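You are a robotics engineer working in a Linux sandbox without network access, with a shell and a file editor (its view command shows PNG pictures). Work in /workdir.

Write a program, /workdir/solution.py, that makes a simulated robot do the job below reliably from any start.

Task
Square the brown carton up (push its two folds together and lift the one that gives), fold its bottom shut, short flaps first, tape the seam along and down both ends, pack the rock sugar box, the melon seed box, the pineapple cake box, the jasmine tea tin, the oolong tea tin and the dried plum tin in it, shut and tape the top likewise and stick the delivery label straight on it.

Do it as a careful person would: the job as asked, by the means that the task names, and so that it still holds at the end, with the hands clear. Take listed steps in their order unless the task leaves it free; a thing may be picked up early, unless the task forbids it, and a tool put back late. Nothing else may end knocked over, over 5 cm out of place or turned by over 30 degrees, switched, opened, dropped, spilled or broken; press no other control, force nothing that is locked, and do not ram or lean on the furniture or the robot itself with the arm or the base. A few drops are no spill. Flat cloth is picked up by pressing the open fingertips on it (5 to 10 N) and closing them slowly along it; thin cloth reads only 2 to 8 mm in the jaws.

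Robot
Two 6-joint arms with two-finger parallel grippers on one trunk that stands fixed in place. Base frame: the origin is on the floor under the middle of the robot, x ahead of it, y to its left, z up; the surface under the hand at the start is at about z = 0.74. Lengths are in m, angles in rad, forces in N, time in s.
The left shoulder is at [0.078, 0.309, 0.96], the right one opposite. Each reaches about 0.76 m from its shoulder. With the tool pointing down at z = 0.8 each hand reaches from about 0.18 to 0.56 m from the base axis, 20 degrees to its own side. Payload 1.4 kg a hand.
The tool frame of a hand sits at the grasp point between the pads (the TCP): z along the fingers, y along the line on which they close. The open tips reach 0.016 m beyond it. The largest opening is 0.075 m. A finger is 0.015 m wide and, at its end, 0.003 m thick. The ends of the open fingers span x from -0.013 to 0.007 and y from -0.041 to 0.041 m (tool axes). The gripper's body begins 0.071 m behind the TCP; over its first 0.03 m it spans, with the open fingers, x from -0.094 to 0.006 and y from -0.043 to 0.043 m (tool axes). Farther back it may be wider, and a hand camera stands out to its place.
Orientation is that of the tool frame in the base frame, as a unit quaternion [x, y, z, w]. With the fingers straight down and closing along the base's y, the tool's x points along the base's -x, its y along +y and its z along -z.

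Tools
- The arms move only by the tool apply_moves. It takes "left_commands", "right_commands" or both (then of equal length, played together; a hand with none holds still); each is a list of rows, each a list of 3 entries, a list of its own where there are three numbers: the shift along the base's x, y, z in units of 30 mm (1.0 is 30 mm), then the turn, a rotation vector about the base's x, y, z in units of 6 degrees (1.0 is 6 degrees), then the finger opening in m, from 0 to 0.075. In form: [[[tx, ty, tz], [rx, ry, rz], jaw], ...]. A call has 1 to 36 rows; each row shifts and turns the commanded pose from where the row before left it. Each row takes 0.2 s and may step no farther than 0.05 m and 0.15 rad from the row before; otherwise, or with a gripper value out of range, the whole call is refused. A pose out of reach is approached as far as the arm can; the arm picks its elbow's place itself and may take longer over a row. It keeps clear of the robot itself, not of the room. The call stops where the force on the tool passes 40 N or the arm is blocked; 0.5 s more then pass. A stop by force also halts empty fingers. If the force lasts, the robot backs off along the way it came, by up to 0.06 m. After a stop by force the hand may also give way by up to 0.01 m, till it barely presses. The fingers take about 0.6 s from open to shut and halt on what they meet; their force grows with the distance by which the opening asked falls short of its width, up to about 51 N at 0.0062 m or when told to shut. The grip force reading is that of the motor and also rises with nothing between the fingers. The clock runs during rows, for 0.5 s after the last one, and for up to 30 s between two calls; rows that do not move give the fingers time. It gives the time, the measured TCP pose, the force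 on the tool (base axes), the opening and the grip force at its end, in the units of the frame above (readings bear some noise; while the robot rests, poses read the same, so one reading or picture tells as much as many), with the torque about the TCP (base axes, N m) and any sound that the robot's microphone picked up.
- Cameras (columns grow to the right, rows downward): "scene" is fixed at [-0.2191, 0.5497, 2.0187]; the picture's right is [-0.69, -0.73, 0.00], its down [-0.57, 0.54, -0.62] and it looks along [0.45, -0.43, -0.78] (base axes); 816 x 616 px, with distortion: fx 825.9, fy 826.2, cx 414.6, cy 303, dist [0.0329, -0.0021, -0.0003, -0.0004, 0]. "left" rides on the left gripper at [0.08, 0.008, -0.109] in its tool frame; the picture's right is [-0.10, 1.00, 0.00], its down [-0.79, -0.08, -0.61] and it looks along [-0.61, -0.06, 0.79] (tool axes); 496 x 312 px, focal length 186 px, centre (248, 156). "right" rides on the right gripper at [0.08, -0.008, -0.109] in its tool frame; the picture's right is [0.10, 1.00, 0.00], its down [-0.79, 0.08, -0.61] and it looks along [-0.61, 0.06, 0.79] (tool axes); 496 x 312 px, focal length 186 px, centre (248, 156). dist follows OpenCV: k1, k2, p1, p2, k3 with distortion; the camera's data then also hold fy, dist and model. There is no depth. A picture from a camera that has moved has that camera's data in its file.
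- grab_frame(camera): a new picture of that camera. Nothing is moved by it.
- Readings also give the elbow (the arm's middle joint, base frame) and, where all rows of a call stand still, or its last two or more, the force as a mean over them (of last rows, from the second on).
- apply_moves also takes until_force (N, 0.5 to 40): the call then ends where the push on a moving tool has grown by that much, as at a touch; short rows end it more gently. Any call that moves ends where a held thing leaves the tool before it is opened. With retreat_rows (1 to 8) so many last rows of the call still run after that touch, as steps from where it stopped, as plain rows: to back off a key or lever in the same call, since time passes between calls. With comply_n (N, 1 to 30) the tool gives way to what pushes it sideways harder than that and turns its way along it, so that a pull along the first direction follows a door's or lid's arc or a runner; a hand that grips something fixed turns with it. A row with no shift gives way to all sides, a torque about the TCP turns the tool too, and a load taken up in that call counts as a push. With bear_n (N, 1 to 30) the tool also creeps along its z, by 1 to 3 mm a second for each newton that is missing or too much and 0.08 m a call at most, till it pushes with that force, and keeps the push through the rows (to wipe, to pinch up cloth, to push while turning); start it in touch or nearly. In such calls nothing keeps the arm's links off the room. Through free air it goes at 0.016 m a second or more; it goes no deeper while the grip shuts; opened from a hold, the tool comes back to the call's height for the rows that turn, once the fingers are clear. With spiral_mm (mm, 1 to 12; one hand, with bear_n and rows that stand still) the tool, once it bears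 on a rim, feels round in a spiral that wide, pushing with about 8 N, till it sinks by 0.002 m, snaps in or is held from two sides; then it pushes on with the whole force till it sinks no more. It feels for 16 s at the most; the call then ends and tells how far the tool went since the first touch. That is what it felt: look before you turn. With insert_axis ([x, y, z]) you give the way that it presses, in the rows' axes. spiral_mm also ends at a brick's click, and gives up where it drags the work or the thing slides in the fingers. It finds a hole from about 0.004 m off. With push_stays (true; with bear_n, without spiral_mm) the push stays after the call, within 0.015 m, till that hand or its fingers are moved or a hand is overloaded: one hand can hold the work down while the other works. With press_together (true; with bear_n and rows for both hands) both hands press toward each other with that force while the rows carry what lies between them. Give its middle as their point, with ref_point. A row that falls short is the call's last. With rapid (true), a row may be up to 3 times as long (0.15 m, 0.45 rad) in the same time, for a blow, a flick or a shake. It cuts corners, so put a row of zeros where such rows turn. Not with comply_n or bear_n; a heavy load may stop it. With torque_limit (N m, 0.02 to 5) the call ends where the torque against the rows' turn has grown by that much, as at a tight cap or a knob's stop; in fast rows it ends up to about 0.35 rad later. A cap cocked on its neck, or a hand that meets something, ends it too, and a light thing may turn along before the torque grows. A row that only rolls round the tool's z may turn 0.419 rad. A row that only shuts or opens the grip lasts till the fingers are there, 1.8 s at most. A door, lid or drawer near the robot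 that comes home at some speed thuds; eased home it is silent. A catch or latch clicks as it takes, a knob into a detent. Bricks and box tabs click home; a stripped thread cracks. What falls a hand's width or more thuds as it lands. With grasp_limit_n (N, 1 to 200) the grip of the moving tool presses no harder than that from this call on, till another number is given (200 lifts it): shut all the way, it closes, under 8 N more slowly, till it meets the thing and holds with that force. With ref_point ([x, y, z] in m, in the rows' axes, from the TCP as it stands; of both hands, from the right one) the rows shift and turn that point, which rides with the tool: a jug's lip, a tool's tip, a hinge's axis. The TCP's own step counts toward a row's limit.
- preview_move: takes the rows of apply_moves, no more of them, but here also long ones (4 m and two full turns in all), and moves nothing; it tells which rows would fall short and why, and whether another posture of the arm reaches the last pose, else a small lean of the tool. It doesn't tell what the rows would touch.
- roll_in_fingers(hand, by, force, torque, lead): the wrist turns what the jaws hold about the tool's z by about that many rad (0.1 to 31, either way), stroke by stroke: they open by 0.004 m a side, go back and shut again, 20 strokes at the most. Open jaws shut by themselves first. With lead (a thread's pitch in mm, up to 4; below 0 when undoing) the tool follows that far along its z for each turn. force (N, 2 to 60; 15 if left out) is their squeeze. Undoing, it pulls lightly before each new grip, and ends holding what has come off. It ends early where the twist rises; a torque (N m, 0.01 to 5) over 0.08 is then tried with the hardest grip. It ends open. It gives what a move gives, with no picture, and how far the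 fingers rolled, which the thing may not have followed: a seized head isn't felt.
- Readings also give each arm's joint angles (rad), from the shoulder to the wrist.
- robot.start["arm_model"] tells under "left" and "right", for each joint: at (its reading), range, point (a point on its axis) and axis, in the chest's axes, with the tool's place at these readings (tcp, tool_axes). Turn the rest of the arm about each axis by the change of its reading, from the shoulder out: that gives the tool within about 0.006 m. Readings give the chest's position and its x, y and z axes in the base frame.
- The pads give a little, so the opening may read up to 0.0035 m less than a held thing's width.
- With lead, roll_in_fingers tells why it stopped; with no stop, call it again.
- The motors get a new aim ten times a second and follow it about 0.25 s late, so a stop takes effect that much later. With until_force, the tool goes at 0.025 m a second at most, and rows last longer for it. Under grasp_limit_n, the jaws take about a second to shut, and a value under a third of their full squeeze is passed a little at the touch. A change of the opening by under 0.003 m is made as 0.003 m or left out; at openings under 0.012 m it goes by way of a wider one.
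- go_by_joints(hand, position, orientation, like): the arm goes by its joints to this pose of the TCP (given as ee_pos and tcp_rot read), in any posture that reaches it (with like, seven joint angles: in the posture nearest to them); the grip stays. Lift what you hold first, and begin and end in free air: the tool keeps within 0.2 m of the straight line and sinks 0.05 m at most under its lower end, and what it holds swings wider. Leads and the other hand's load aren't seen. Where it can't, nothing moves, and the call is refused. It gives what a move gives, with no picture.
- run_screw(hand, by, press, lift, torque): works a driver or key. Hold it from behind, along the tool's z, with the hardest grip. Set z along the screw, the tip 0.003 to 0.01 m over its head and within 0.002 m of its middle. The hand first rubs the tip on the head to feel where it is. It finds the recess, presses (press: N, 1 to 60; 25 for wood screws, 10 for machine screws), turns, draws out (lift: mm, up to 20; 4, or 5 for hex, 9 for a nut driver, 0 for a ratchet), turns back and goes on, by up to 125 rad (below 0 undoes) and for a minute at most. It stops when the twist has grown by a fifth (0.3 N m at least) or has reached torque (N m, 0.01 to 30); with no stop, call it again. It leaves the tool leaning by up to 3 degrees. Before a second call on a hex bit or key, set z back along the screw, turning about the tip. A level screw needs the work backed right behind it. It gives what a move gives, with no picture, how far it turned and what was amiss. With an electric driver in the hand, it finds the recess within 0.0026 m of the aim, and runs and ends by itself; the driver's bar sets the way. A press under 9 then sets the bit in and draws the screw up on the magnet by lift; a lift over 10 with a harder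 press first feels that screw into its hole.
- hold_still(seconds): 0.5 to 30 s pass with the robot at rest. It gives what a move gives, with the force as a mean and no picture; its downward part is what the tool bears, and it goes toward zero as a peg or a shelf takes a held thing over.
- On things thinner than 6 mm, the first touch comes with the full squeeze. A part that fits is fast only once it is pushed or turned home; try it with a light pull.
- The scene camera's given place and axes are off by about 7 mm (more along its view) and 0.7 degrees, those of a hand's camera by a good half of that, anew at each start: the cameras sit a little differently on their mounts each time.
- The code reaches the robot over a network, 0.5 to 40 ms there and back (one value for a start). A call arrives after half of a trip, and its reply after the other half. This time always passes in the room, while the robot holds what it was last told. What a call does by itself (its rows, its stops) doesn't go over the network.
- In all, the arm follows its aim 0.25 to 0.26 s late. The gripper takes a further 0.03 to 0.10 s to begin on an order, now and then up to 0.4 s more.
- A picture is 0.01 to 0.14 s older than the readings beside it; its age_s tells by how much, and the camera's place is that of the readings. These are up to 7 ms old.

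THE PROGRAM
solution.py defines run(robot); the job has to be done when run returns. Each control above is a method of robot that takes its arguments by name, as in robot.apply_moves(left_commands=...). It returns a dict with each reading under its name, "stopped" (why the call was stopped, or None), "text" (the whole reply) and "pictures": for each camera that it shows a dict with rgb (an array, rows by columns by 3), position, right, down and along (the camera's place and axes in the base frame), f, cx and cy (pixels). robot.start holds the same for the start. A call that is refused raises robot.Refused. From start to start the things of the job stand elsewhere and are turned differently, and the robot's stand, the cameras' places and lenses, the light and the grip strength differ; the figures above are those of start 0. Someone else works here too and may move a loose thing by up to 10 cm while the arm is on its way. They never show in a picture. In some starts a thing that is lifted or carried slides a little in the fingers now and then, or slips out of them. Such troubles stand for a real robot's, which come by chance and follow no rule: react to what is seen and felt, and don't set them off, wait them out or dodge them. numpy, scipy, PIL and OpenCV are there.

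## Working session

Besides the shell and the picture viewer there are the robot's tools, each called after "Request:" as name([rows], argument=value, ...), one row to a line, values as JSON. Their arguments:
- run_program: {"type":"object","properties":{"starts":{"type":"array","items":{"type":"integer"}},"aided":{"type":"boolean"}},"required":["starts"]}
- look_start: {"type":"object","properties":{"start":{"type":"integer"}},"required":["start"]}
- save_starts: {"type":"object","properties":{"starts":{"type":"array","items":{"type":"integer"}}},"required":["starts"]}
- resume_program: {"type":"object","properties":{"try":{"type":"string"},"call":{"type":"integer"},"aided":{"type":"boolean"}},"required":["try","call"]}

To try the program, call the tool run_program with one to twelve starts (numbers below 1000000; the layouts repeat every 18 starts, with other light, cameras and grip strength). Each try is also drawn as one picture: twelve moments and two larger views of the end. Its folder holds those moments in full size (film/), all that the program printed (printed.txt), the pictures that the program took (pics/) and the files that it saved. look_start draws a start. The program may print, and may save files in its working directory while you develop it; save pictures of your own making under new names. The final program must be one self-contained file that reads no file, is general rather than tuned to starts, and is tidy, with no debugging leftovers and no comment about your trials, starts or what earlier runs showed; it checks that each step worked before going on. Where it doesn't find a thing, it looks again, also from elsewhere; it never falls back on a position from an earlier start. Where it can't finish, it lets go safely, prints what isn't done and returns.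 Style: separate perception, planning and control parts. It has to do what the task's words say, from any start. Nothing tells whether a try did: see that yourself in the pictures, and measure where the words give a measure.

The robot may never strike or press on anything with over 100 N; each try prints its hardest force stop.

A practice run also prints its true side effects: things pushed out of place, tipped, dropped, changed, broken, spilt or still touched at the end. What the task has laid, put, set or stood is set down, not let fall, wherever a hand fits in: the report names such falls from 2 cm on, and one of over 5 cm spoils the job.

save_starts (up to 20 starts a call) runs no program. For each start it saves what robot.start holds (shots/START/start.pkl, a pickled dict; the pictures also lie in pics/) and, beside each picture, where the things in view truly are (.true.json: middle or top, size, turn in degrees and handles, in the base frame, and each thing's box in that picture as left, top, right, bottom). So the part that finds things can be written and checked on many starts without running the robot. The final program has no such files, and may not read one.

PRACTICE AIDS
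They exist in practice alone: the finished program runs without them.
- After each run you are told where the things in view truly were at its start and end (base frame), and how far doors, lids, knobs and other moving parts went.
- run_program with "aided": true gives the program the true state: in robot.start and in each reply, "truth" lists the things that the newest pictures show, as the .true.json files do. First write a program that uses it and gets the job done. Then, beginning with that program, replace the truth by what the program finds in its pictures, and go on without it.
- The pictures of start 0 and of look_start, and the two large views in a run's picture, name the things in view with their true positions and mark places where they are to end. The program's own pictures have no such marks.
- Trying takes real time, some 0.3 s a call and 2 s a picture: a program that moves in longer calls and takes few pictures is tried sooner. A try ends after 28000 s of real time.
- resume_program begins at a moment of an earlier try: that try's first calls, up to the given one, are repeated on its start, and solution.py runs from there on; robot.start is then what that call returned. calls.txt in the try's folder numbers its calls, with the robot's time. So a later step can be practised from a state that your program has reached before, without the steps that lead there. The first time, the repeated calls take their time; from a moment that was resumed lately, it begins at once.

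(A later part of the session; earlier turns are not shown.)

```bash
cd /workdir; cat src/g_control.py src/h_work.py
```

```text
# ======================================================================================
# Control
# ======================================================================================

class Slipped(Trouble):
    """A held thing has left the fingers."""


class Arms:
    """Moves the two arms through waypoints and keeps the newest readings."""

    def __init__(self, robot):
        self.robot = robot
        self.reply = robot.start
        self.arm = {hand: Arm(hand) for hand in SIDE}
        self.load = {hand: None for hand in SIDE}
        self.command = {hand: (*self.read_pose(hand), self.width(hand)) for hand in SIDE}
        self.sounds = []

    # ---- readings

    def read_pose(self, hand):
        return vec(*self.reply[hand + '_ee_pos']), Rotation.from_quat(self.reply[hand + '_tcp_rot']).as_matrix()

    def pose(self, hand):
        return self.arm[hand].pose(self.joints(hand))

    def tip(self, hand):
        p, R = self.pose(hand)
        return p + R @ TIP

    def joints(self, hand):
        return np.delete(vec(*self.reply[hand + '_joint angles']), 2)

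    def width(self, hand):
        return self.reply[hand + '_width']

    def force(self, hand):
        """The force that the tool exerts, beyond carrying its load."""
        felt = vec(*self.reply.get(hand + '_mean force', self.reply[hand + '_ft_force']))
        return -felt - (self.load[hand].weight * Z if self.load[hand] else 0)

    def balls(self, hand):
        return self.arm[hand].balls(self.joints(hand), self.width(hand), self.load[hand])

    def here(self, hand, **changes):
        return replace(Waypoint(*self.pose(hand), self.command[hand][2]), **changes)

    def picture(self, camera):
        reply = self.robot.grab_frame(camera=camera)
        self.reply = {**self.reply, **reply}
        return reply['pictures'][camera]

    def heard(self, sound):
        """Whether this sound came since the last time of asking."""
        found = any(sound in line for line in self.sounds)
        self.sounds = [line for line in self.sounds if sound not in line]
        return found

    # ---- rows

    def _call(self, method, **arguments):
        try:
            self.reply = getattr(self.robot, method)(**arguments)
        except self.robot.Refused as refusal:
            raise Trouble(f'move refused: {refusal}') from None
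        self.sounds += [line for line in self.reply['text'].split('\n') if 'heard' in line]
        return self.reply

    def _play(self, paths):
        """Send commanded poses (p, R, jaw), one a row; the shorter path waits at its end."""
        length = max(map(len, paths.values()))
        paths = {hand: path + path[-1:] * (length - len(path)) for hand, path in paths.items()}
        for first in range(0, length, 36):
            commands = {}
            for hand, path in paths.items():
                part = [self.command[hand]] + path[first:first + 36]
                commands[hand + '_commands'] = [
                    [((b[0] - a[0]) / 0.03).tolist(), (np.degrees(to_rotvec(b[1] @ a[1].T)) / 6).tolist(),
                     float(np.clip(b[2], 0, OPEN))] for a, b in zip(part, part[1:])]
            reply = self._call('apply_moves', **commands)
            for hand, path in paths.items():
                self.command[hand] = path[min(first + 36, length) - 1]
            if reply['stopped'] or 'out of reach' in reply['text']:
                for hand in SIDE if reply['stopped'] else paths:
                    self.command[hand] = (*self.read_pose(hand), self.command[hand][2])
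                why = reply['stopped'] or next(line for line in reply['text'].split('\n') if 'out of reach' in line)
                raise (Slipped if 'left the tool' in why else Trouble)(why.split(';')[0])

    def _command_for(self, hand, waypoint):
        q, room = self.arm[hand].aims(waypoint, self.load[hand])
        if room < -0.08:
            raise Trouble(f'a pose is out of reach of the {hand} arm')
        return (*ideal_pose(hand, np.clip(q, JOINT_MIN + 0.01, JOINT_MAX - 0.01)), waypoint.jaw)

    @staticmethod
    def _rows_needed(a, b, speed):
        return max(norm(b[0] - a[0]) / min(0.2 * speed, 0.045),
                   norm(to_rotvec(b[1] @ a[1].T)) / min(0.8 * speed, 0.135))

    # ---- moves

    def follow(self, speed=0.1, rows=1, **chains):
        """Take one hand, or both in step, along straight lines through their waypoints."""
        last = dict(self.command)
        paths = {hand: [] for hand in chains}
        for i in range(max(map(len, chains.values()))):
            goals = {hand: self._command_for(hand, chain[min(i, len(chain) - 1)]) for hand, chain in chains.items()}
            count = max(rows, *(math.ceil(self._rows_needed(last[hand], goals[hand], speed)) for hand in chains))
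            for hand, (p, R, jaw) in goals.items():
                p0, R0, jaw0 = last[hand]
                w = to_rotvec(R @ R0.T)
                paths[hand] += [(p0 + (p - p0) * t, from_rotvec(w * t) @ R0, jaw)
                                for t in np.arange(1, count + 1) / count]
                last[hand] = (p, R, jaw)
        self._play(paths)

    def go(self, hand, *waypoints, speed=0.1, rows=1):
        self.follow(speed, rows, **{hand: waypoints})

    def by_joints(self, hand, postures, jaw, speed=0.22):
        """Move through joint postures, evenly in the joints between them."""
        path, last = [], self.command[hand]
        for a, b in zip(postures, postures[1:]):
            t = 0.0
            while t < 1:
                step = 1 - t
                while True:
                    command = self._command_for(hand, Waypoint(*self.arm[hand].pose(a + (b - a) * (t + step)), jaw))
                    if self._rows_needed(last, command, speed) <= 1 or step < 1e-3:
                        break
                    step *= 0.8
                path.append(command)
                last, t = command, t + step + 1e-9
        self._play({hand: path})

    def settle(self, goals, level=False):
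        """Take out what friction leaves of the hands' errors; hands that slide a thing keep their pressure on it."""
        for _ in range(3 + level):
            shifts = {hand: goal.p - self.pose(hand)[0] for hand, goal in goals.items()}
            spins = {hand: to_rotvec(goal.R @ self.pose(hand)[1].T) for hand, goal in goals.items()}
            if level:
                spread = unit(goals[LEFT].p - goals[RIGHT].p) if len(goals) == 2 else NONE
                squeeze = sum(SIDE[hand] * shifts[hand] for hand in goals) @ spread / 2 * spread
                shifts = {hand: at_height(shifts[hand] - SIDE[hand] * squeeze, 0) for hand in goals}
                spins = {hand: spins[hand] * Z * (len(goals) == 1) for hand in goals}
            shift, spin = (max(map(norm, errors.values())) for errors in (shifts, spins))
            if shift < 0.002 + 0.001 * level and spin < 0.02 or shift > 0.03 or spin > 0.13:
                return
            self._play({hand: [(self.command[hand][0] + 0.8 * shifts[hand], from_rotvec(0.8 * spins[hand]) @ self.command[hand][1],
                                self.command[hand][2])] for hand in goals})

    def grip(self, hand, jaw, limit=None):
        """Open or shut the fingers where they are; returns the opening reached."""
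        if limit is not None:
            self._call('apply_moves', grasp_limit_n=limit,
                       **{hand + '_commands': [[[0, 0, 0], [0, 0, 0], self.command[hand][2]]]})
        self._play({hand: [(*self.command[hand][:2], jaw)] * 3})
        return self.width(hand)

    def relax(self, *hands):
        """Stop pushing, without moving."""
        self.follow(0.15, 2, **{hand: [self.here(hand)] for hand in hands})

    def wait(self, seconds):
        self._call('hold_still', seconds=seconds)


class Eyes:
    """Takes pictures, balances their colours and marks where the robot stands in them."""

    def __init__(self, arms):
        self.arms = arms
        self.calibration = Calibration()
        self.gains = {camera: [] for camera in (LEFT, RIGHT, SCENE)}

    def adopt(self, calibration):
        self.calibration, self.arms.arm = calibration, calibration.arm

    def shoot(self, camera):
        arms = self.arms
        shot = Shot(camera, View.of(arms.picture(camera)), None if camera == SCENE else arms.joints(camera))
        view = self.calibration.view(shot)
        for hand in SIDE:
            if hand == camera:
                view.hide_own_hand(*arms.pose(hand), arms.width(hand))
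            else:
                view.hide_balls(arms.balls(hand))
        for part in (HEAD, MAST, TRUNK):
            view.hide(part.corners(), 4)
        gains = table_gains(view)
        if gains is not None and len(self.gains[camera]) < 9:
            self.gains[camera].append(gains)
        if self.gains[camera]:
            view.rgb *= np.median(self.gains[camera], axis=0)
        return shot

    def look(self, camera):
        return self.calibration.view(self.shoot(camera))


# ======================================================================================
# The job: looking and getting about
# ======================================================================================

NAMES = ['carton', 'gun', 'feeder'] + [good.name for good in GOODS]
BEFORE_LOOKING = [standing_block(vec(0.5, -0.1), (0.9, 1.6, 0.09)), standing_block(vec(0.9, -0.3), (0.5, 1.2, 0.33)),
                  standing_block(vec(0.6, -0.9), (0.9, 0.5, 0.17))]


class Workplace:
    """The robot with what it knows of the things around it."""

    def __init__(self, robot):
        self.arms = Arms(robot)
        self.eyes = Eyes(self.arms)
        self.things, self.packed = {}, []
        self.shapes = []        # those that the carton has gone through since it was last seen
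        self.table, self.fixtures, self.gun_home = None, BEFORE_LOOKING, None
        scene = View.of(robot.start['pictures'][SCENE])
        self.scene_camera = scene.position
        self.parked = {hand: parking_posture(self.arms.arm[hand], scene, self.fixtures) for hand in SIDE}

    @property
    def carton(self):
        return self.things['carton']

    def others(self, *names):
        return [thing for name, thing in self.things.items() if name not in names]

    def space(self, hand, *without, extra=(), alone=False):
        """What a hand has to keep clear of, leaving out the named things."""
        return Space(self.arms.arm[hand], blocks_of([*self.others(*without), *extra]) + self.fixtures,
                     None if alone else self.arms.balls(OTHER[hand]), self.arms.load[hand])

    def travel_to(self, hand, q, jaw, *without):
        self.arms.by_joints(hand, plan_travel(self.space(hand, *without), self.arms.joints(hand), q, jaw), jaw)

    def travel(self, hand, waypoint, *without):
        self.travel_to(hand, self.arms.arm[hand].joints(waypoint.p, waypoint.R)[0], waypoint.jaw, *without)

    def park(self, *hands):
        for hand in hands or SIDE:
            if norm(self.arms.joints(hand) - self.parked[hand]) > 0.15:
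                self.travel_to(hand, self.parked[hand], self.arms.command[hand][2])

    def planner(self, name='carton', *without):
        """A planner for work on the named thing that begins with the arms parked."""
        return Planner(self.arms.arm, self.parked, self.arms.load,
                       blocks_of(self.others(name, *without)) + self.fixtures, self.table)

    def perform(self, legs, name='carton'):
        """Go through the legs of a manoeuvre, checking after each that the hands did as planned."""
        arms = self.arms
        for leg in legs:
            if leg.after and name == 'carton':
                self.shapes += [self.carton, *passing(self.carton, leg.after)]
            ends = {hand: chain[-1] for hand, chain in leg.chains.items()}
            if leg.speed:
                arms.follow(leg.speed, leg.rows, **leg.chains)
            if leg.exact or leg.level:
                arms.settle(ends, leg.level)
            for hand, waypoint in ends.items():
                if not leg.speed:
                    self.travel(hand, waypoint)
                if norm(arms.pose(hand)[0] - waypoint.p) > leg.slack:
                    raise Trouble(f'the {hand} hand is not where it should be')
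                if leg.width and not leg.width[0] < arms.width(hand) < leg.width[1]:
                    raise Slipped(f'the {hand} hand does not hold what it should')
            if leg.sound and not arms.heard(leg.sound):
                raise Trouble('the tape does not come off the roll')
            if leg.hold:
                arms.wait(leg.hold)
            if leg.after:
                self.things[name] = leg.after

    def manoeuvre(self, options, what, name='carton'):
        legs, _ = self.planner(name).choose(options, self.things[name])
        if legs is None:
            raise Trouble(f'no way to {what}')
        self.perform(legs, name)

    def inspect(self, *guesses, looks=1):
        """See how the carton stands: as believed or as one of the guesses. Both hands must be free."""
        carton, others, views = self.things['carton'], self.others('carton'), []
        target = carton.hull().middle
        for hand in (RIGHT, LEFT):
            self.park(OTHER[hand])
            q = watching(self.space(hand), target, self.scene_camera, self.arms.joints(hand))
            self.travel_to(hand, self.parked[hand] if q is None else q, OPEN)
            views += [self.eyes.look(hand), self.eyes.look(SCENE)]
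            found = find_carton([carton, *guesses], views, others) if len(views) >= 2 * looks else None
            if found is not None:
                self.things['carton'], self.shapes = found, []
                self.park(hand)
                return found
        raise Trouble('the carton is not to be seen as it should be')

    def shoot_from(self, hand, q):
        self.travel_to(hand, q, OPEN)
        return self.eyes.shoot(hand)

    def find(self, name, hand, from_here=False):
        """Find a thing anew with a free hand's camera and the scene camera, and failing that from elsewhere."""
        thing, others, views = self.things[name], self.others(name), []
        target = thing.place + 0.03 * Z
        first = None if from_here else watching(self.space(hand), target, self.scene_camera, self.arms.joints(hand))
        for turn_of_looking in range(4):
            if turn_of_looking:
                self.park(hand)
                hand = OTHER[hand] if self.arms.load[OTHER[hand]] is None else hand
                views.append(self.eyes.look(SCENE))
                first = next(reversed(varied_viewpoints(self.space(hand), [target] * turn_of_looking)), None)
            if first is not None:
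                self.travel_to(hand, first, OPEN)
            views += [self.eyes.look(hand)] + [self.eyes.look(SCENE) for _ in range(not turn_of_looking)]
            found = find_again(thing, views, others)
            if found is not None:
                self.things[name] = found
                return found
        raise Trouble(f'the {name} is not to be seen')

    def views_of(self, spots, facing=Z):
        """Views of spots on a face, one after the other: the scene camera's, then those of the free hands."""
        self.park()
        yield self.eyes.look(SCENE)
        options = facing_viewpoints({hand: self.space(hand) for hand in SIDE}, spots, facing, self.others())
        for hand, q in options[:1] + options[len(options) // 3:][:1]:
            self.travel_to(hand, q, OPEN)
            view = self.eyes.look(hand)
            self.park(hand)
            yield view

    def is_there(self, good):
        """Whether the top of a good, or the label, shows its colour where it is believed to be."""
        spots = good.top_spots()
        shares = (colour_share(view, spots, good.colour, self.others()) for view in self.views_of(spots))
        return any(share is not None and share > 0.25 for share in shares)

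    def refresh(self):
        """Notice, in a picture of the whole table, which things have been moved."""
        view = self.eyes.look(SCENE)
        for name, thing in list(self.things.items()):
            outline = Outline(view, thing.solids() + hiding(self.others(name)), 3)
            if name != 'carton' and len(outline.pixels) > 10 and outline.share() < SURE:
                self.things[name] = find_again(thing, [view], self.others(name)) or thing

    def draw_back(self, hand):
        """Stop pushing, and draw the hand with what it holds back from whatever it is at."""
        arms = self.arms
        arms.relax(hand)
        space, here = self.space(hand), arms.here(hand)
        if space.clearance(arms.joints(hand), arms.width(hand)) < 0.02:
            ways = [[here.shifted(t * way) for t in (0.3, 0.6, 1)] for up in (0.07, 0.12, 0.2, 0.03)
                    for way in (up * Z, up * Z - 0.04 * here.R[:, 2], -up * here.R[:, 2])]
            arms.go(hand, *max(ways, key=lambda way: sum(min(0.3, merit(space, [w], True)) for w in way)), speed=0.06)

    def back_off(self, hand):
        """Let go, and draw the hand back."""
        arms = self.arms
        arms.load[hand] = None
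        if arms.command[hand][2] == 0 and arms.width(hand) > 0.001:
            arms.go(hand, arms.here(hand, jaw=min(OPEN, arms.width(hand) + 0.02)), speed=0.03, rows=6)
        self.draw_back(hand)

    def attempt(self, step, *arguments, tries=4):
        """Do a step; after trouble, draw back, look again and go on from what is seen."""
        for left in reversed(range(tries)):
            try:
                if left < tries - 1:
                    self.recover()
                return step(*arguments)
            except Trouble as trouble:
                if not left:
                    raise
                print(f'Trying again: {trouble}.')

    def recover(self):
        for hand in SIDE:
            self.back_off(hand)
        self.park()
        if self.things:
            self.refresh()
            self.inspect(*self.shapes, looks=2 if self.shapes else 1)

    def survey(self):
        """Find all the things, and learn how the arms and cameras truly stand."""
        self.park()
        shots = [self.eyes.shoot(SCENE)]
        known = find_on_table([shots[0].view], {})
        if 'carton' not in known:
            raise Trouble('the carton is not to be seen')
        carton = known['carton'].place
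        goods = np.mean([known[g.name].place for g in GOODS if g.name in known] + [carton + vec(0.05, 0.33, 0)], axis=0)
        gun = known['gun'].place if 'gun' in known else carton + vec(0.04, -0.33, 0)
        feeder = known['feeder'].place if 'feeder' in known else carton + vec(0.22, 0.1, 0)
        between = (goods + carton) / 2
        targets = {LEFT: [goods, between, goods - 0.1 * X, (goods + feeder) / 2, between, goods + 0.1 * X, between],
                   RIGHT: [gun, (gun + carton) / 2, gun, between, (feeder + carton) / 2, between, goods]}
        for hand in SIDE:
            shots += [self.shoot_from(hand, q) for q in varied_viewpoints(self.space(hand), targets[hand])]
            self.park(hand)
        for _ in range(2):
            calibration, known, agreed = calibrate(shots, known)
            views = [calibration.view(shot) for shot in shots]
            known = find_on_table(views, confirmed(known, views))
        if min(agreed[hand] for hand in SIDE) < 4:
            raise Trouble('the cameras do not agree with each other')
        missing = [name for name in NAMES if name not in known]
        if missing:
            raise Trouble('not to be seen: ' + ', '.join(missing))
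        self.eyes.adopt(calibration)
        self.things, self.table = known, TableMap(views, known.values())
        self.fixtures, self.gun_home = self.table.blocks(), known['gun']
```

```bash
cd /workdir; cat src/i_setup.py src/k_job.py; cat runs/097_start47/printed.txt | cut -c1-220 | tail -70
```

```text
# ======================================================================================
# The job: setting the carton up, shutting and taping it
# ======================================================================================

MIDDLE = vec(0.39, -0.14, TABLE)        # where both hands work well on the carton
TAPING_PLACE = vec(0.44, -0.14, TABLE)
FOLDED = {LEFT: 72, RIGHT: 45, FAR: 33, NEAR: 33}   # a flap that rests at this angle is folded well enough


class Setting(Workplace):
    """The steps that are done to the carton. Each goes on from what is seen, so that it can be tried again."""

    def make_room(self, work, place, yaw, leeway, enough, planner=None):
        """Slide the carton to where some work is comfortable, and on from there if it ends too far off."""
        for share in (1, 0.6, 0.3):
            station = (planner or self.planner()).station(self.carton, place, yaw, leeway, work, share * enough)
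            if station is self.carton:
                return
            for goal in self.planner().route(self.carton, station):
                self.manoeuvre(shifting(self.carton, moved_to(self.carton, goal)), 'move the carton')
                self.inspect()

    def square_up(self):
        if self.carton.lying and self.carton.shear < 68:
            self.make_room(lambda c: [(squaring(c), c)], MIDDLE - 0.02 * Y, -96, 20, 0.4)
            self.manoeuvre(squaring(self.carton), 'square the carton up')
            if self.inspect(*self.shapes).shear < 68:
                raise Trouble('the carton is not square yet')

    def roll(self):
        self.make_room(lambda c: [(rolling(c), c)], MIDDLE, -88, 20, 0.35)
        before = self.carton
        self.manoeuvre(rolling(before), 'roll the carton')
        if self.inspect(before).lying == before.lying:
            raise Trouble('the carton has not rolled')

    def stand_up(self):
        if self.carton.lying:
            self.square_up()
            self.roll()

    def turn_over(self):
        while self.carton.lying or not self.carton.taped:
            self.roll()

    def fold_short_flaps(self):
        """Goods under the right flap keep it from being bent in as far as the left one."""
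        farthest = {RIGHT: 92 if self.packed else 135, LEFT: 135}
        due = [side for side in farthest if self.carton.flaps[side] < FOLDED[side]]
        for i, side in enumerate(due):
            self.make_room(lambda c: [(folding_short(c, later, farthest[later]), c) for later in due[i:]],
                           MIDDLE + 0.03 * Y, -88, 25, 0.2 if i else 0.35)
            self.manoeuvre(folding_short(self.carton, side, farthest[side]), f'fold the {side} flap')
            if self.inspect().flaps[side] < FOLDED[side]:
                raise Trouble(f'the {side} flap has sprung back')

    def fold_long_flaps(self):
        due = [side for side in (FAR, NEAR) if self.carton.flaps[side] < FOLDED[side]]
        for i, side in enumerate(due):
            self.make_room(lambda c: [(folding_long(c, later), c) for later in due[i:]], TAPING_PLACE, -55, 32,
                           0.2 if i else 0.35)
            self.manoeuvre(folding_long(self.carton, side), f'fold the {side} flap')
            if self.inspect().flaps[side] < FOLDED[side]:
                raise Trouble(f'the {side} flap has sprung back')

    def slide_gun(self, goal):
        self.manoeuvre(nudging_gun(self.things['gun'], goal), 'turn the tape gun', 'gun')
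        self.park(RIGHT)
        self.find('gun', RIGHT)

    def take_gun(self):
        """Take the gun up for taping; returns how it lay."""
        arms = self.arms
        staging = gun_staging(self.planner('gun'), self.find('gun', RIGHT))
        if staging is not self.things['gun']:
            self.slide_gun(staging)
        self.manoeuvre(taking_gun(self.things['gun']), 'take the tape gun', 'gun')
        grasp, arms.load[RIGHT] = arms.here(RIGHT), TAPING_GRIP.load()
        self.perform([move(RIGHT, grasp.shifted(0.01 * Z), grasp.shifted(0.06 * Z), rows=4, width=HANDLE_WIDTH)])
        return self.things.pop('gun')

    def put_gun_down(self, gun):
        """Lay the gun back as it lay. If it has slipped out of the fingers, that is where to look for it."""
        arms, down = self.arms, TAPING_GRIP.waypoint(*gun.pose())
        if arms.width(RIGHT) < HANDLE_WIDTH[0] / 2:
            arms.load[RIGHT], self.things['gun'] = None, gun
            return
        self.park(LEFT)
        self.perform([reach(RIGHT, down.shifted(0.06 * Z)), move(RIGHT, down.shifted(0.012 * Z), rows=4, exact=True),
                      move(RIGHT, down.shifted(0.002 * Z), rows=4)])
        arms.load[RIGHT], self.things['gun'] = None, gun
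        self.perform([move(RIGHT, down, rows=4), release(RIGHT, replace(down, jaw=0.05)),
                      move(RIGHT, down.shifted(0.085 * Z, jaw=0.05))])

    def is_taped(self):
        """Whether tape shows all along the seam and down both ends."""
        for spots, facing in self.carton.tape_spots():
            covered = np.zeros(len(spots), bool)
            for view in self.views_of(spots, facing):
                covered |= tape_shown(view, self.carton, spots, facing)
                if covered.all():
                    break
            if covered.mean() < 0.8:
                return False
        return True

    def tape(self):
        if self.carton.is_shut() and self.is_taped():
            return
        self.fold_long_flaps()
        planner = self.planner('carton', 'gun')
        planner.loads = {LEFT: None, RIGHT: TAPING_GRIP.load()}
        self.make_room(lambda c: [(taping(c, TAPING_GRIP), c)], TAPING_PLACE, -46, 18, 0.45, planner)
        gun = self.take_gun()
        try:
            self.arms.heard('snap')
            self.manoeuvre(taping(self.carton, TAPING_GRIP), 'tape the seam')
            if not self.arms.heard('snap'):
                raise Trouble('the tape is not cut')
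        except Trouble:
            self.draw_back(RIGHT)
            self.back_off(LEFT)
            raise
        finally:
            self.put_gun_down(gun)
        if not self.inspect(self.carton.with_flaps(near=55, far=55)).is_shut() or not self.is_taped():
            raise Trouble('the seam is not taped')

    def put_gun_home(self):
        gun, home = self.find('gun', RIGHT), self.gun_home
        if norm(gun.place - home.place) > 0.025 or abs(wrap(gun.yaw - home.yaw)) > 18:
            self.slide_gun(home)


# ======================================================================================
# The job: the label, and the whole
# ======================================================================================

class Job(Packing):
    def label_planner(self):
        """A planner that keeps the carton off the label, but lets the fingers come near it."""
        planner, feeder = self.planner(), self.things['feeder']
        planner.blocks = blocks_of([*self.others('carton', 'feeder'), replace(feeder, loaded=False)]) + self.fixtures
        return planner

    def place_for_label(self):
        """Put the carton where the label can be laid on it; returns the hand and its roll that take the label there."""
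        feeder = self.things['feeder']
        for hand, roll in ((RIGHT, -90), (RIGHT, 90), (LEFT, -90), (LEFT, 90)):
            def work(carton):
                return [(taking_label(feeder, hand, roll), carton), (laying_label(carton, feeder, hand, roll), carton)]

            if self.planner('feeder', 'carton').choose(taking_label(feeder, hand, roll), feeder, 0.15)[0]:
                with contextlib.suppress(NoRoom):
                    self.make_room(work, vec(0.39, -0.1 - 0.12 * SIDE[hand], TABLE), -90 + 28 * SIDE[hand], 28, 0.3,
                                   self.label_planner())
                    return hand, roll
        raise Trouble('no way to bring the label to the carton')

    def lay_label(self):
        self.find('feeder', RIGHT)
        self.park()
        hand, roll = self.place_for_label()
        feeder = self.find('feeder', hand)
        self.park()
        self.manoeuvre(taking_label(feeder, hand, roll), 'take the label', 'feeder')
        self.things['feeder'] = replace(feeder, loaded=False)
        legs, _ = self.planner().choose(laying_label(self.carton, feeder, hand, roll), self.carton, -0.5)
        if legs is None:
            raise Trouble('no way to lay the label')
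        self.perform(legs[:1])
        if (colour_share(self.eyes.look(SCENE), feeder.label().top_spots(), 'white', self.others()) or 0) > 0.7:
            raise Trouble('the label is still on the feeder')
        self.perform(legs[1:])

    def see_label(self):
        views = []
        for view in self.views_of(self.carton.tape_spots()[0][0]):
            views.append(view)
            label = find_label(self.carton, views)
            if label is not None:
                return label
        raise Trouble('the label is not to be seen on the carton')

    def stick_label(self):
        feeder = self.things['feeder']
        if feeder.loaded or self.is_there(feeder.label()):
            self.things['feeder'] = replace(feeder, loaded=True)
            self.lay_label()
        self.manoeuvre(smoothing(self.see_label()), 'rub the label down')
        carton = self.inspect()
        label = self.see_label()
        over = np.abs((label.solids()[0].block().corners() - carton.place) @ carton.axes()).max(axis=0)
        if abs(wrap(label.yaw - carton.yaw, 180)) > 8 or over[0] > HALF_LENGTH + 0.005 or over[1] > HALF_WIDTH + 0.005:
            print('The label does not lie quite straight on the top.')

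    def let_go(self):
        """Draw both hands back and park them, as far as that can be done."""
        for hand in SIDE:
            with contextlib.suppress(Trouble):
                self.back_off(hand)
        for hand in SIDE:
            with contextlib.suppress(Trouble):
                self.park(hand)


def run(robot):
    job = Job(robot)
    steps = [('find the things', job.survey),
             ('square the carton up', job.square_up),
             ('stand it bottom up', job.stand_up),
             ('fold the short bottom flaps', job.fold_short_flaps),
             ('shut and tape the bottom', job.tape),
             ('turn the carton over', job.turn_over),
             ('pack the goods', job.pack),
             ('fold the short top flaps', job.fold_short_flaps),
             ('shut and tape the top', job.tape),
             ('put the tape gun back', job.put_gun_home),
             ('stick the label on', job.stick_label)]
    for done, (_, step) in enumerate(steps):
        try:
            job.attempt(step)
        except Trouble as trouble:
            print(f'Stopped: {trouble}. Not done: ' + ', '.join(what for what, _ in steps[done:]) + '.')
            break
    job.let_go()
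prep  call 188 cpu 4 [ 368 -223  866] y-45 t90 sh89 B 95 87 41 40 T 0 -0 0 1
('gun e', [-3, -2, -1], 1)
0 R[-144 0 -49]80 e[ 1 -1 -2]0 F[ 1 0 -1] 
    [ 368 -223  866] y-45 t90 sh89 B 95 87 41 40 T 0 -0 0 1 ('gun e', [-5, 5, 2], 91)
1 L[50 0 48] e[-3 1 9] F[-2 -1 0] 
    [ 368 -224  866] y-45 t90 sh89 B 95 87 41 42 T 0 -0 0 1 ('gun e', [-5, 4, 2], 91)
2 L[50 0 36] e[-2 0 8] F[ 0 1 -2] 
    [ 366 -227  866] y-44 t90 sh90 B 95 87 48 50 T 0 -0 0 1 ('gun e', [-5, 4, 2], 91)
3 L[50 0 21] e[-1 -1 6] F[ 0 0 -7] 
    [ 366 -227  866] y-44 t90 sh90 B 95 88 64 66 T 0 -0 0 1 ('gun e', [-5, 4, 2], 91)
4 L[50 0 6] e[ 1 1 -1] F[ 1 0 -9] 
    [ 366 -227  866] y-44 t90 sh90 B 95 89 86 86 T 0 -0 0 1 ('gun e', [-5, 4, 2], 91)
5 L[50 0 6] e[ 1 1 -1] F[ 1 0 -11] R[-124 0 -49]80 e[-1 -1 -5]0 F[ 1 -2 -1] 
6 L[50 0 6] e[-1 2 -3] F[ -3 1 -10] R[-124 0 -49]80 e[ 8 -2 -3]-2 F[6 0 0] : rip
7 L[50 0 6] e[-1 2 -3] F[ -2 0 -11] R[-124 0 -49]80 e[ 8 -2 -4]-2 F[6 0 0] 
8 L[50 0 6] e[-1 2 -3] F[ -2 0 -11] R[-124 0 -31]80 e[ 9 -1 -10]-2 F[6 0 0] : rip
9 L[50 0 6] e[-1 1 -3] F[ -3 0 -12] R[-124 0 -13]80 e[ 9 -1 -9]-2 F[5 0 1] : rip
10 L[50 0 6] e[-1 1 -3] F[ -1 1 -10] R[-124 0 4]80 e[61 -8 9]-11 F[ 0 -1 -1] : rip
11 L[50 0 6] e[ 1 1 -5] F[ 1 0 -13] R[-124 0 4]80 e[23 0 3]-4 F[-1 0 0] 
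12 R[-124 0 27]85 e[-2 1 -3]0 F[0 0 1] 
13 R[-100 0 24]90 e[ 0 0 -1]0 F[ 2 -1 -2] 
14 R[-100 0 12]85 e[ 6 -3 -8]2 F[ 0 0 -7] 
15 R[-75 0 12]80 e[11 -4 -8]3 F[ 2 -1 -7] : rip
16 R[-50 0 12]80 e[10 -4 -9]2 F[ 1 0 -6] : rip
17 L[50 0 8] e[-1 1 -3] F[-1 1 0] 
18 L[80 0 51] e[ 0 1 -2] F[2 0 0] 
19 L[20 64 48] e[1 1 0] F[-2 2 1] 
20 L[20 64 8] e[-3 1 -2] F[ 1 -1 0] 
21 L[20 64 8] e[ 0 2 -4] F[ 1 -1 -7] 
22 R[-25 0 12]75 e[ 8 -4 -9]2 F[ 0 0 -7] : rip
23 R[ 0 0 12]75 e[ 6 -3 -8]1 F[ 1 -1 -6] : rip
24 R[25 0 12]75 e[ 5 -3 -8]1 F[ 0 0 -6] : rip
    [ 366 -227  866] y-44 t90 sh90 B 95 90 90 90 T 0 -0 0 1 ('gun e', [-6, 4, -5], 90)
25 R[50 0 12]75 e[ 4 -2 -8]1 F[ 0 -2 -6] : rip
26 R[75 0 12]75 e[ 2 -2 -8]1 F[ 1 -1 -7] : rip
27 R[100 0 12]60 e[ 7 -4 -8]1 F[ 1 1 -5] : rip
28 R[108 0 15]43 e[ 1 -2 -6]0 F[-1 -1 -1] 
    [ 366 -227  866] y-44 t90 sh90 B 95 90 90 90 T 0 -0 0 1 ('gun e', [-7, -2, -8], 89)
29 R[150 0 19]30 e[-2 -1 -4]0 F[2 1 0] 
30 R[148 0 -11]30 e[ 2 1 -3]0 F[-1 1 -1] 
31 L[20 64 8] e[ 1 0 -2] F[-3 1 1] 
32 L[20 64 28] e[1 1 1] F[-1 1 1] 
33 L[30 38 29] e[ 0 4 -5] F[3 0 0] 
34 L[30 38 8] e[1 0 1] F[0 0 0] 
35 L[30 38 8] e[ 4 2 -6] F[ -2 -1 -12] 
36 L[30 38 8] e[ 4 2 -6] F[ 0 0 -12] R[124 0 -9]30 e[-6 -2 2]-2 F[-2 0 -1] 
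37 L[30 38 8] e[ 5 1 -6] F[ 1 -1 -12] R[124 0 -9]30 e[-29 -15 13]-6 F[-1 0 0] 
38 L[30 38 8] e[ 5 1 -6] F[ -1 0 -11] R[124 0 -27]30 e[-38 -21 30]-9 F[ 0 0 -4] : rip
    [ 366 -227  866] y-44 t90 sh90 B 95 90 90 90 T 0 -0 0 1 ('gun e', [-8, 1, -8], 88)
39 L[30 38 8] e[ 5 1 -6] F[ 0 0 -12] R[124 0 -45]30 e[-44 -20 46]-12 F[ 0 0 -7] 
40 L[30 38 8] e[ 5 1 -6] F[ 1 0 -11] R[124 0 -61]30 e[-47 -19 60]-14 F[ 0 0 -10] 
41 R[124 0 -61]44 e[-59 -14 59]-14 F[ 0 0 -10] : rip
42 R[124 0 -61]50 e[-63 -8 59]-13 F[ -2 1 -11] 
    [ 366 -226  866] y-44 t90 sh90 B 95 90 90 90 T 0 -0 0 1 ('gun e', [-8, 3, -7], 92)
43 R[124 0 -61]55 e[-59 1 59]-12 F[ -3 2 -12] 
44 R[124 0 -61]60 e[-50 16 61]-10 F[ -4 4 -10] 
   at leg 12 of 15 [ 367 -226  866] y-44 t90 sh90 B 95 90 90 90 T 0 -0 0 1 [ 16. -14.  48.] 0.0219
TROUBLE in exp the right hand is not where it should be | perform:2433 < manoeuvre:2447 call 255 recovered at []
```

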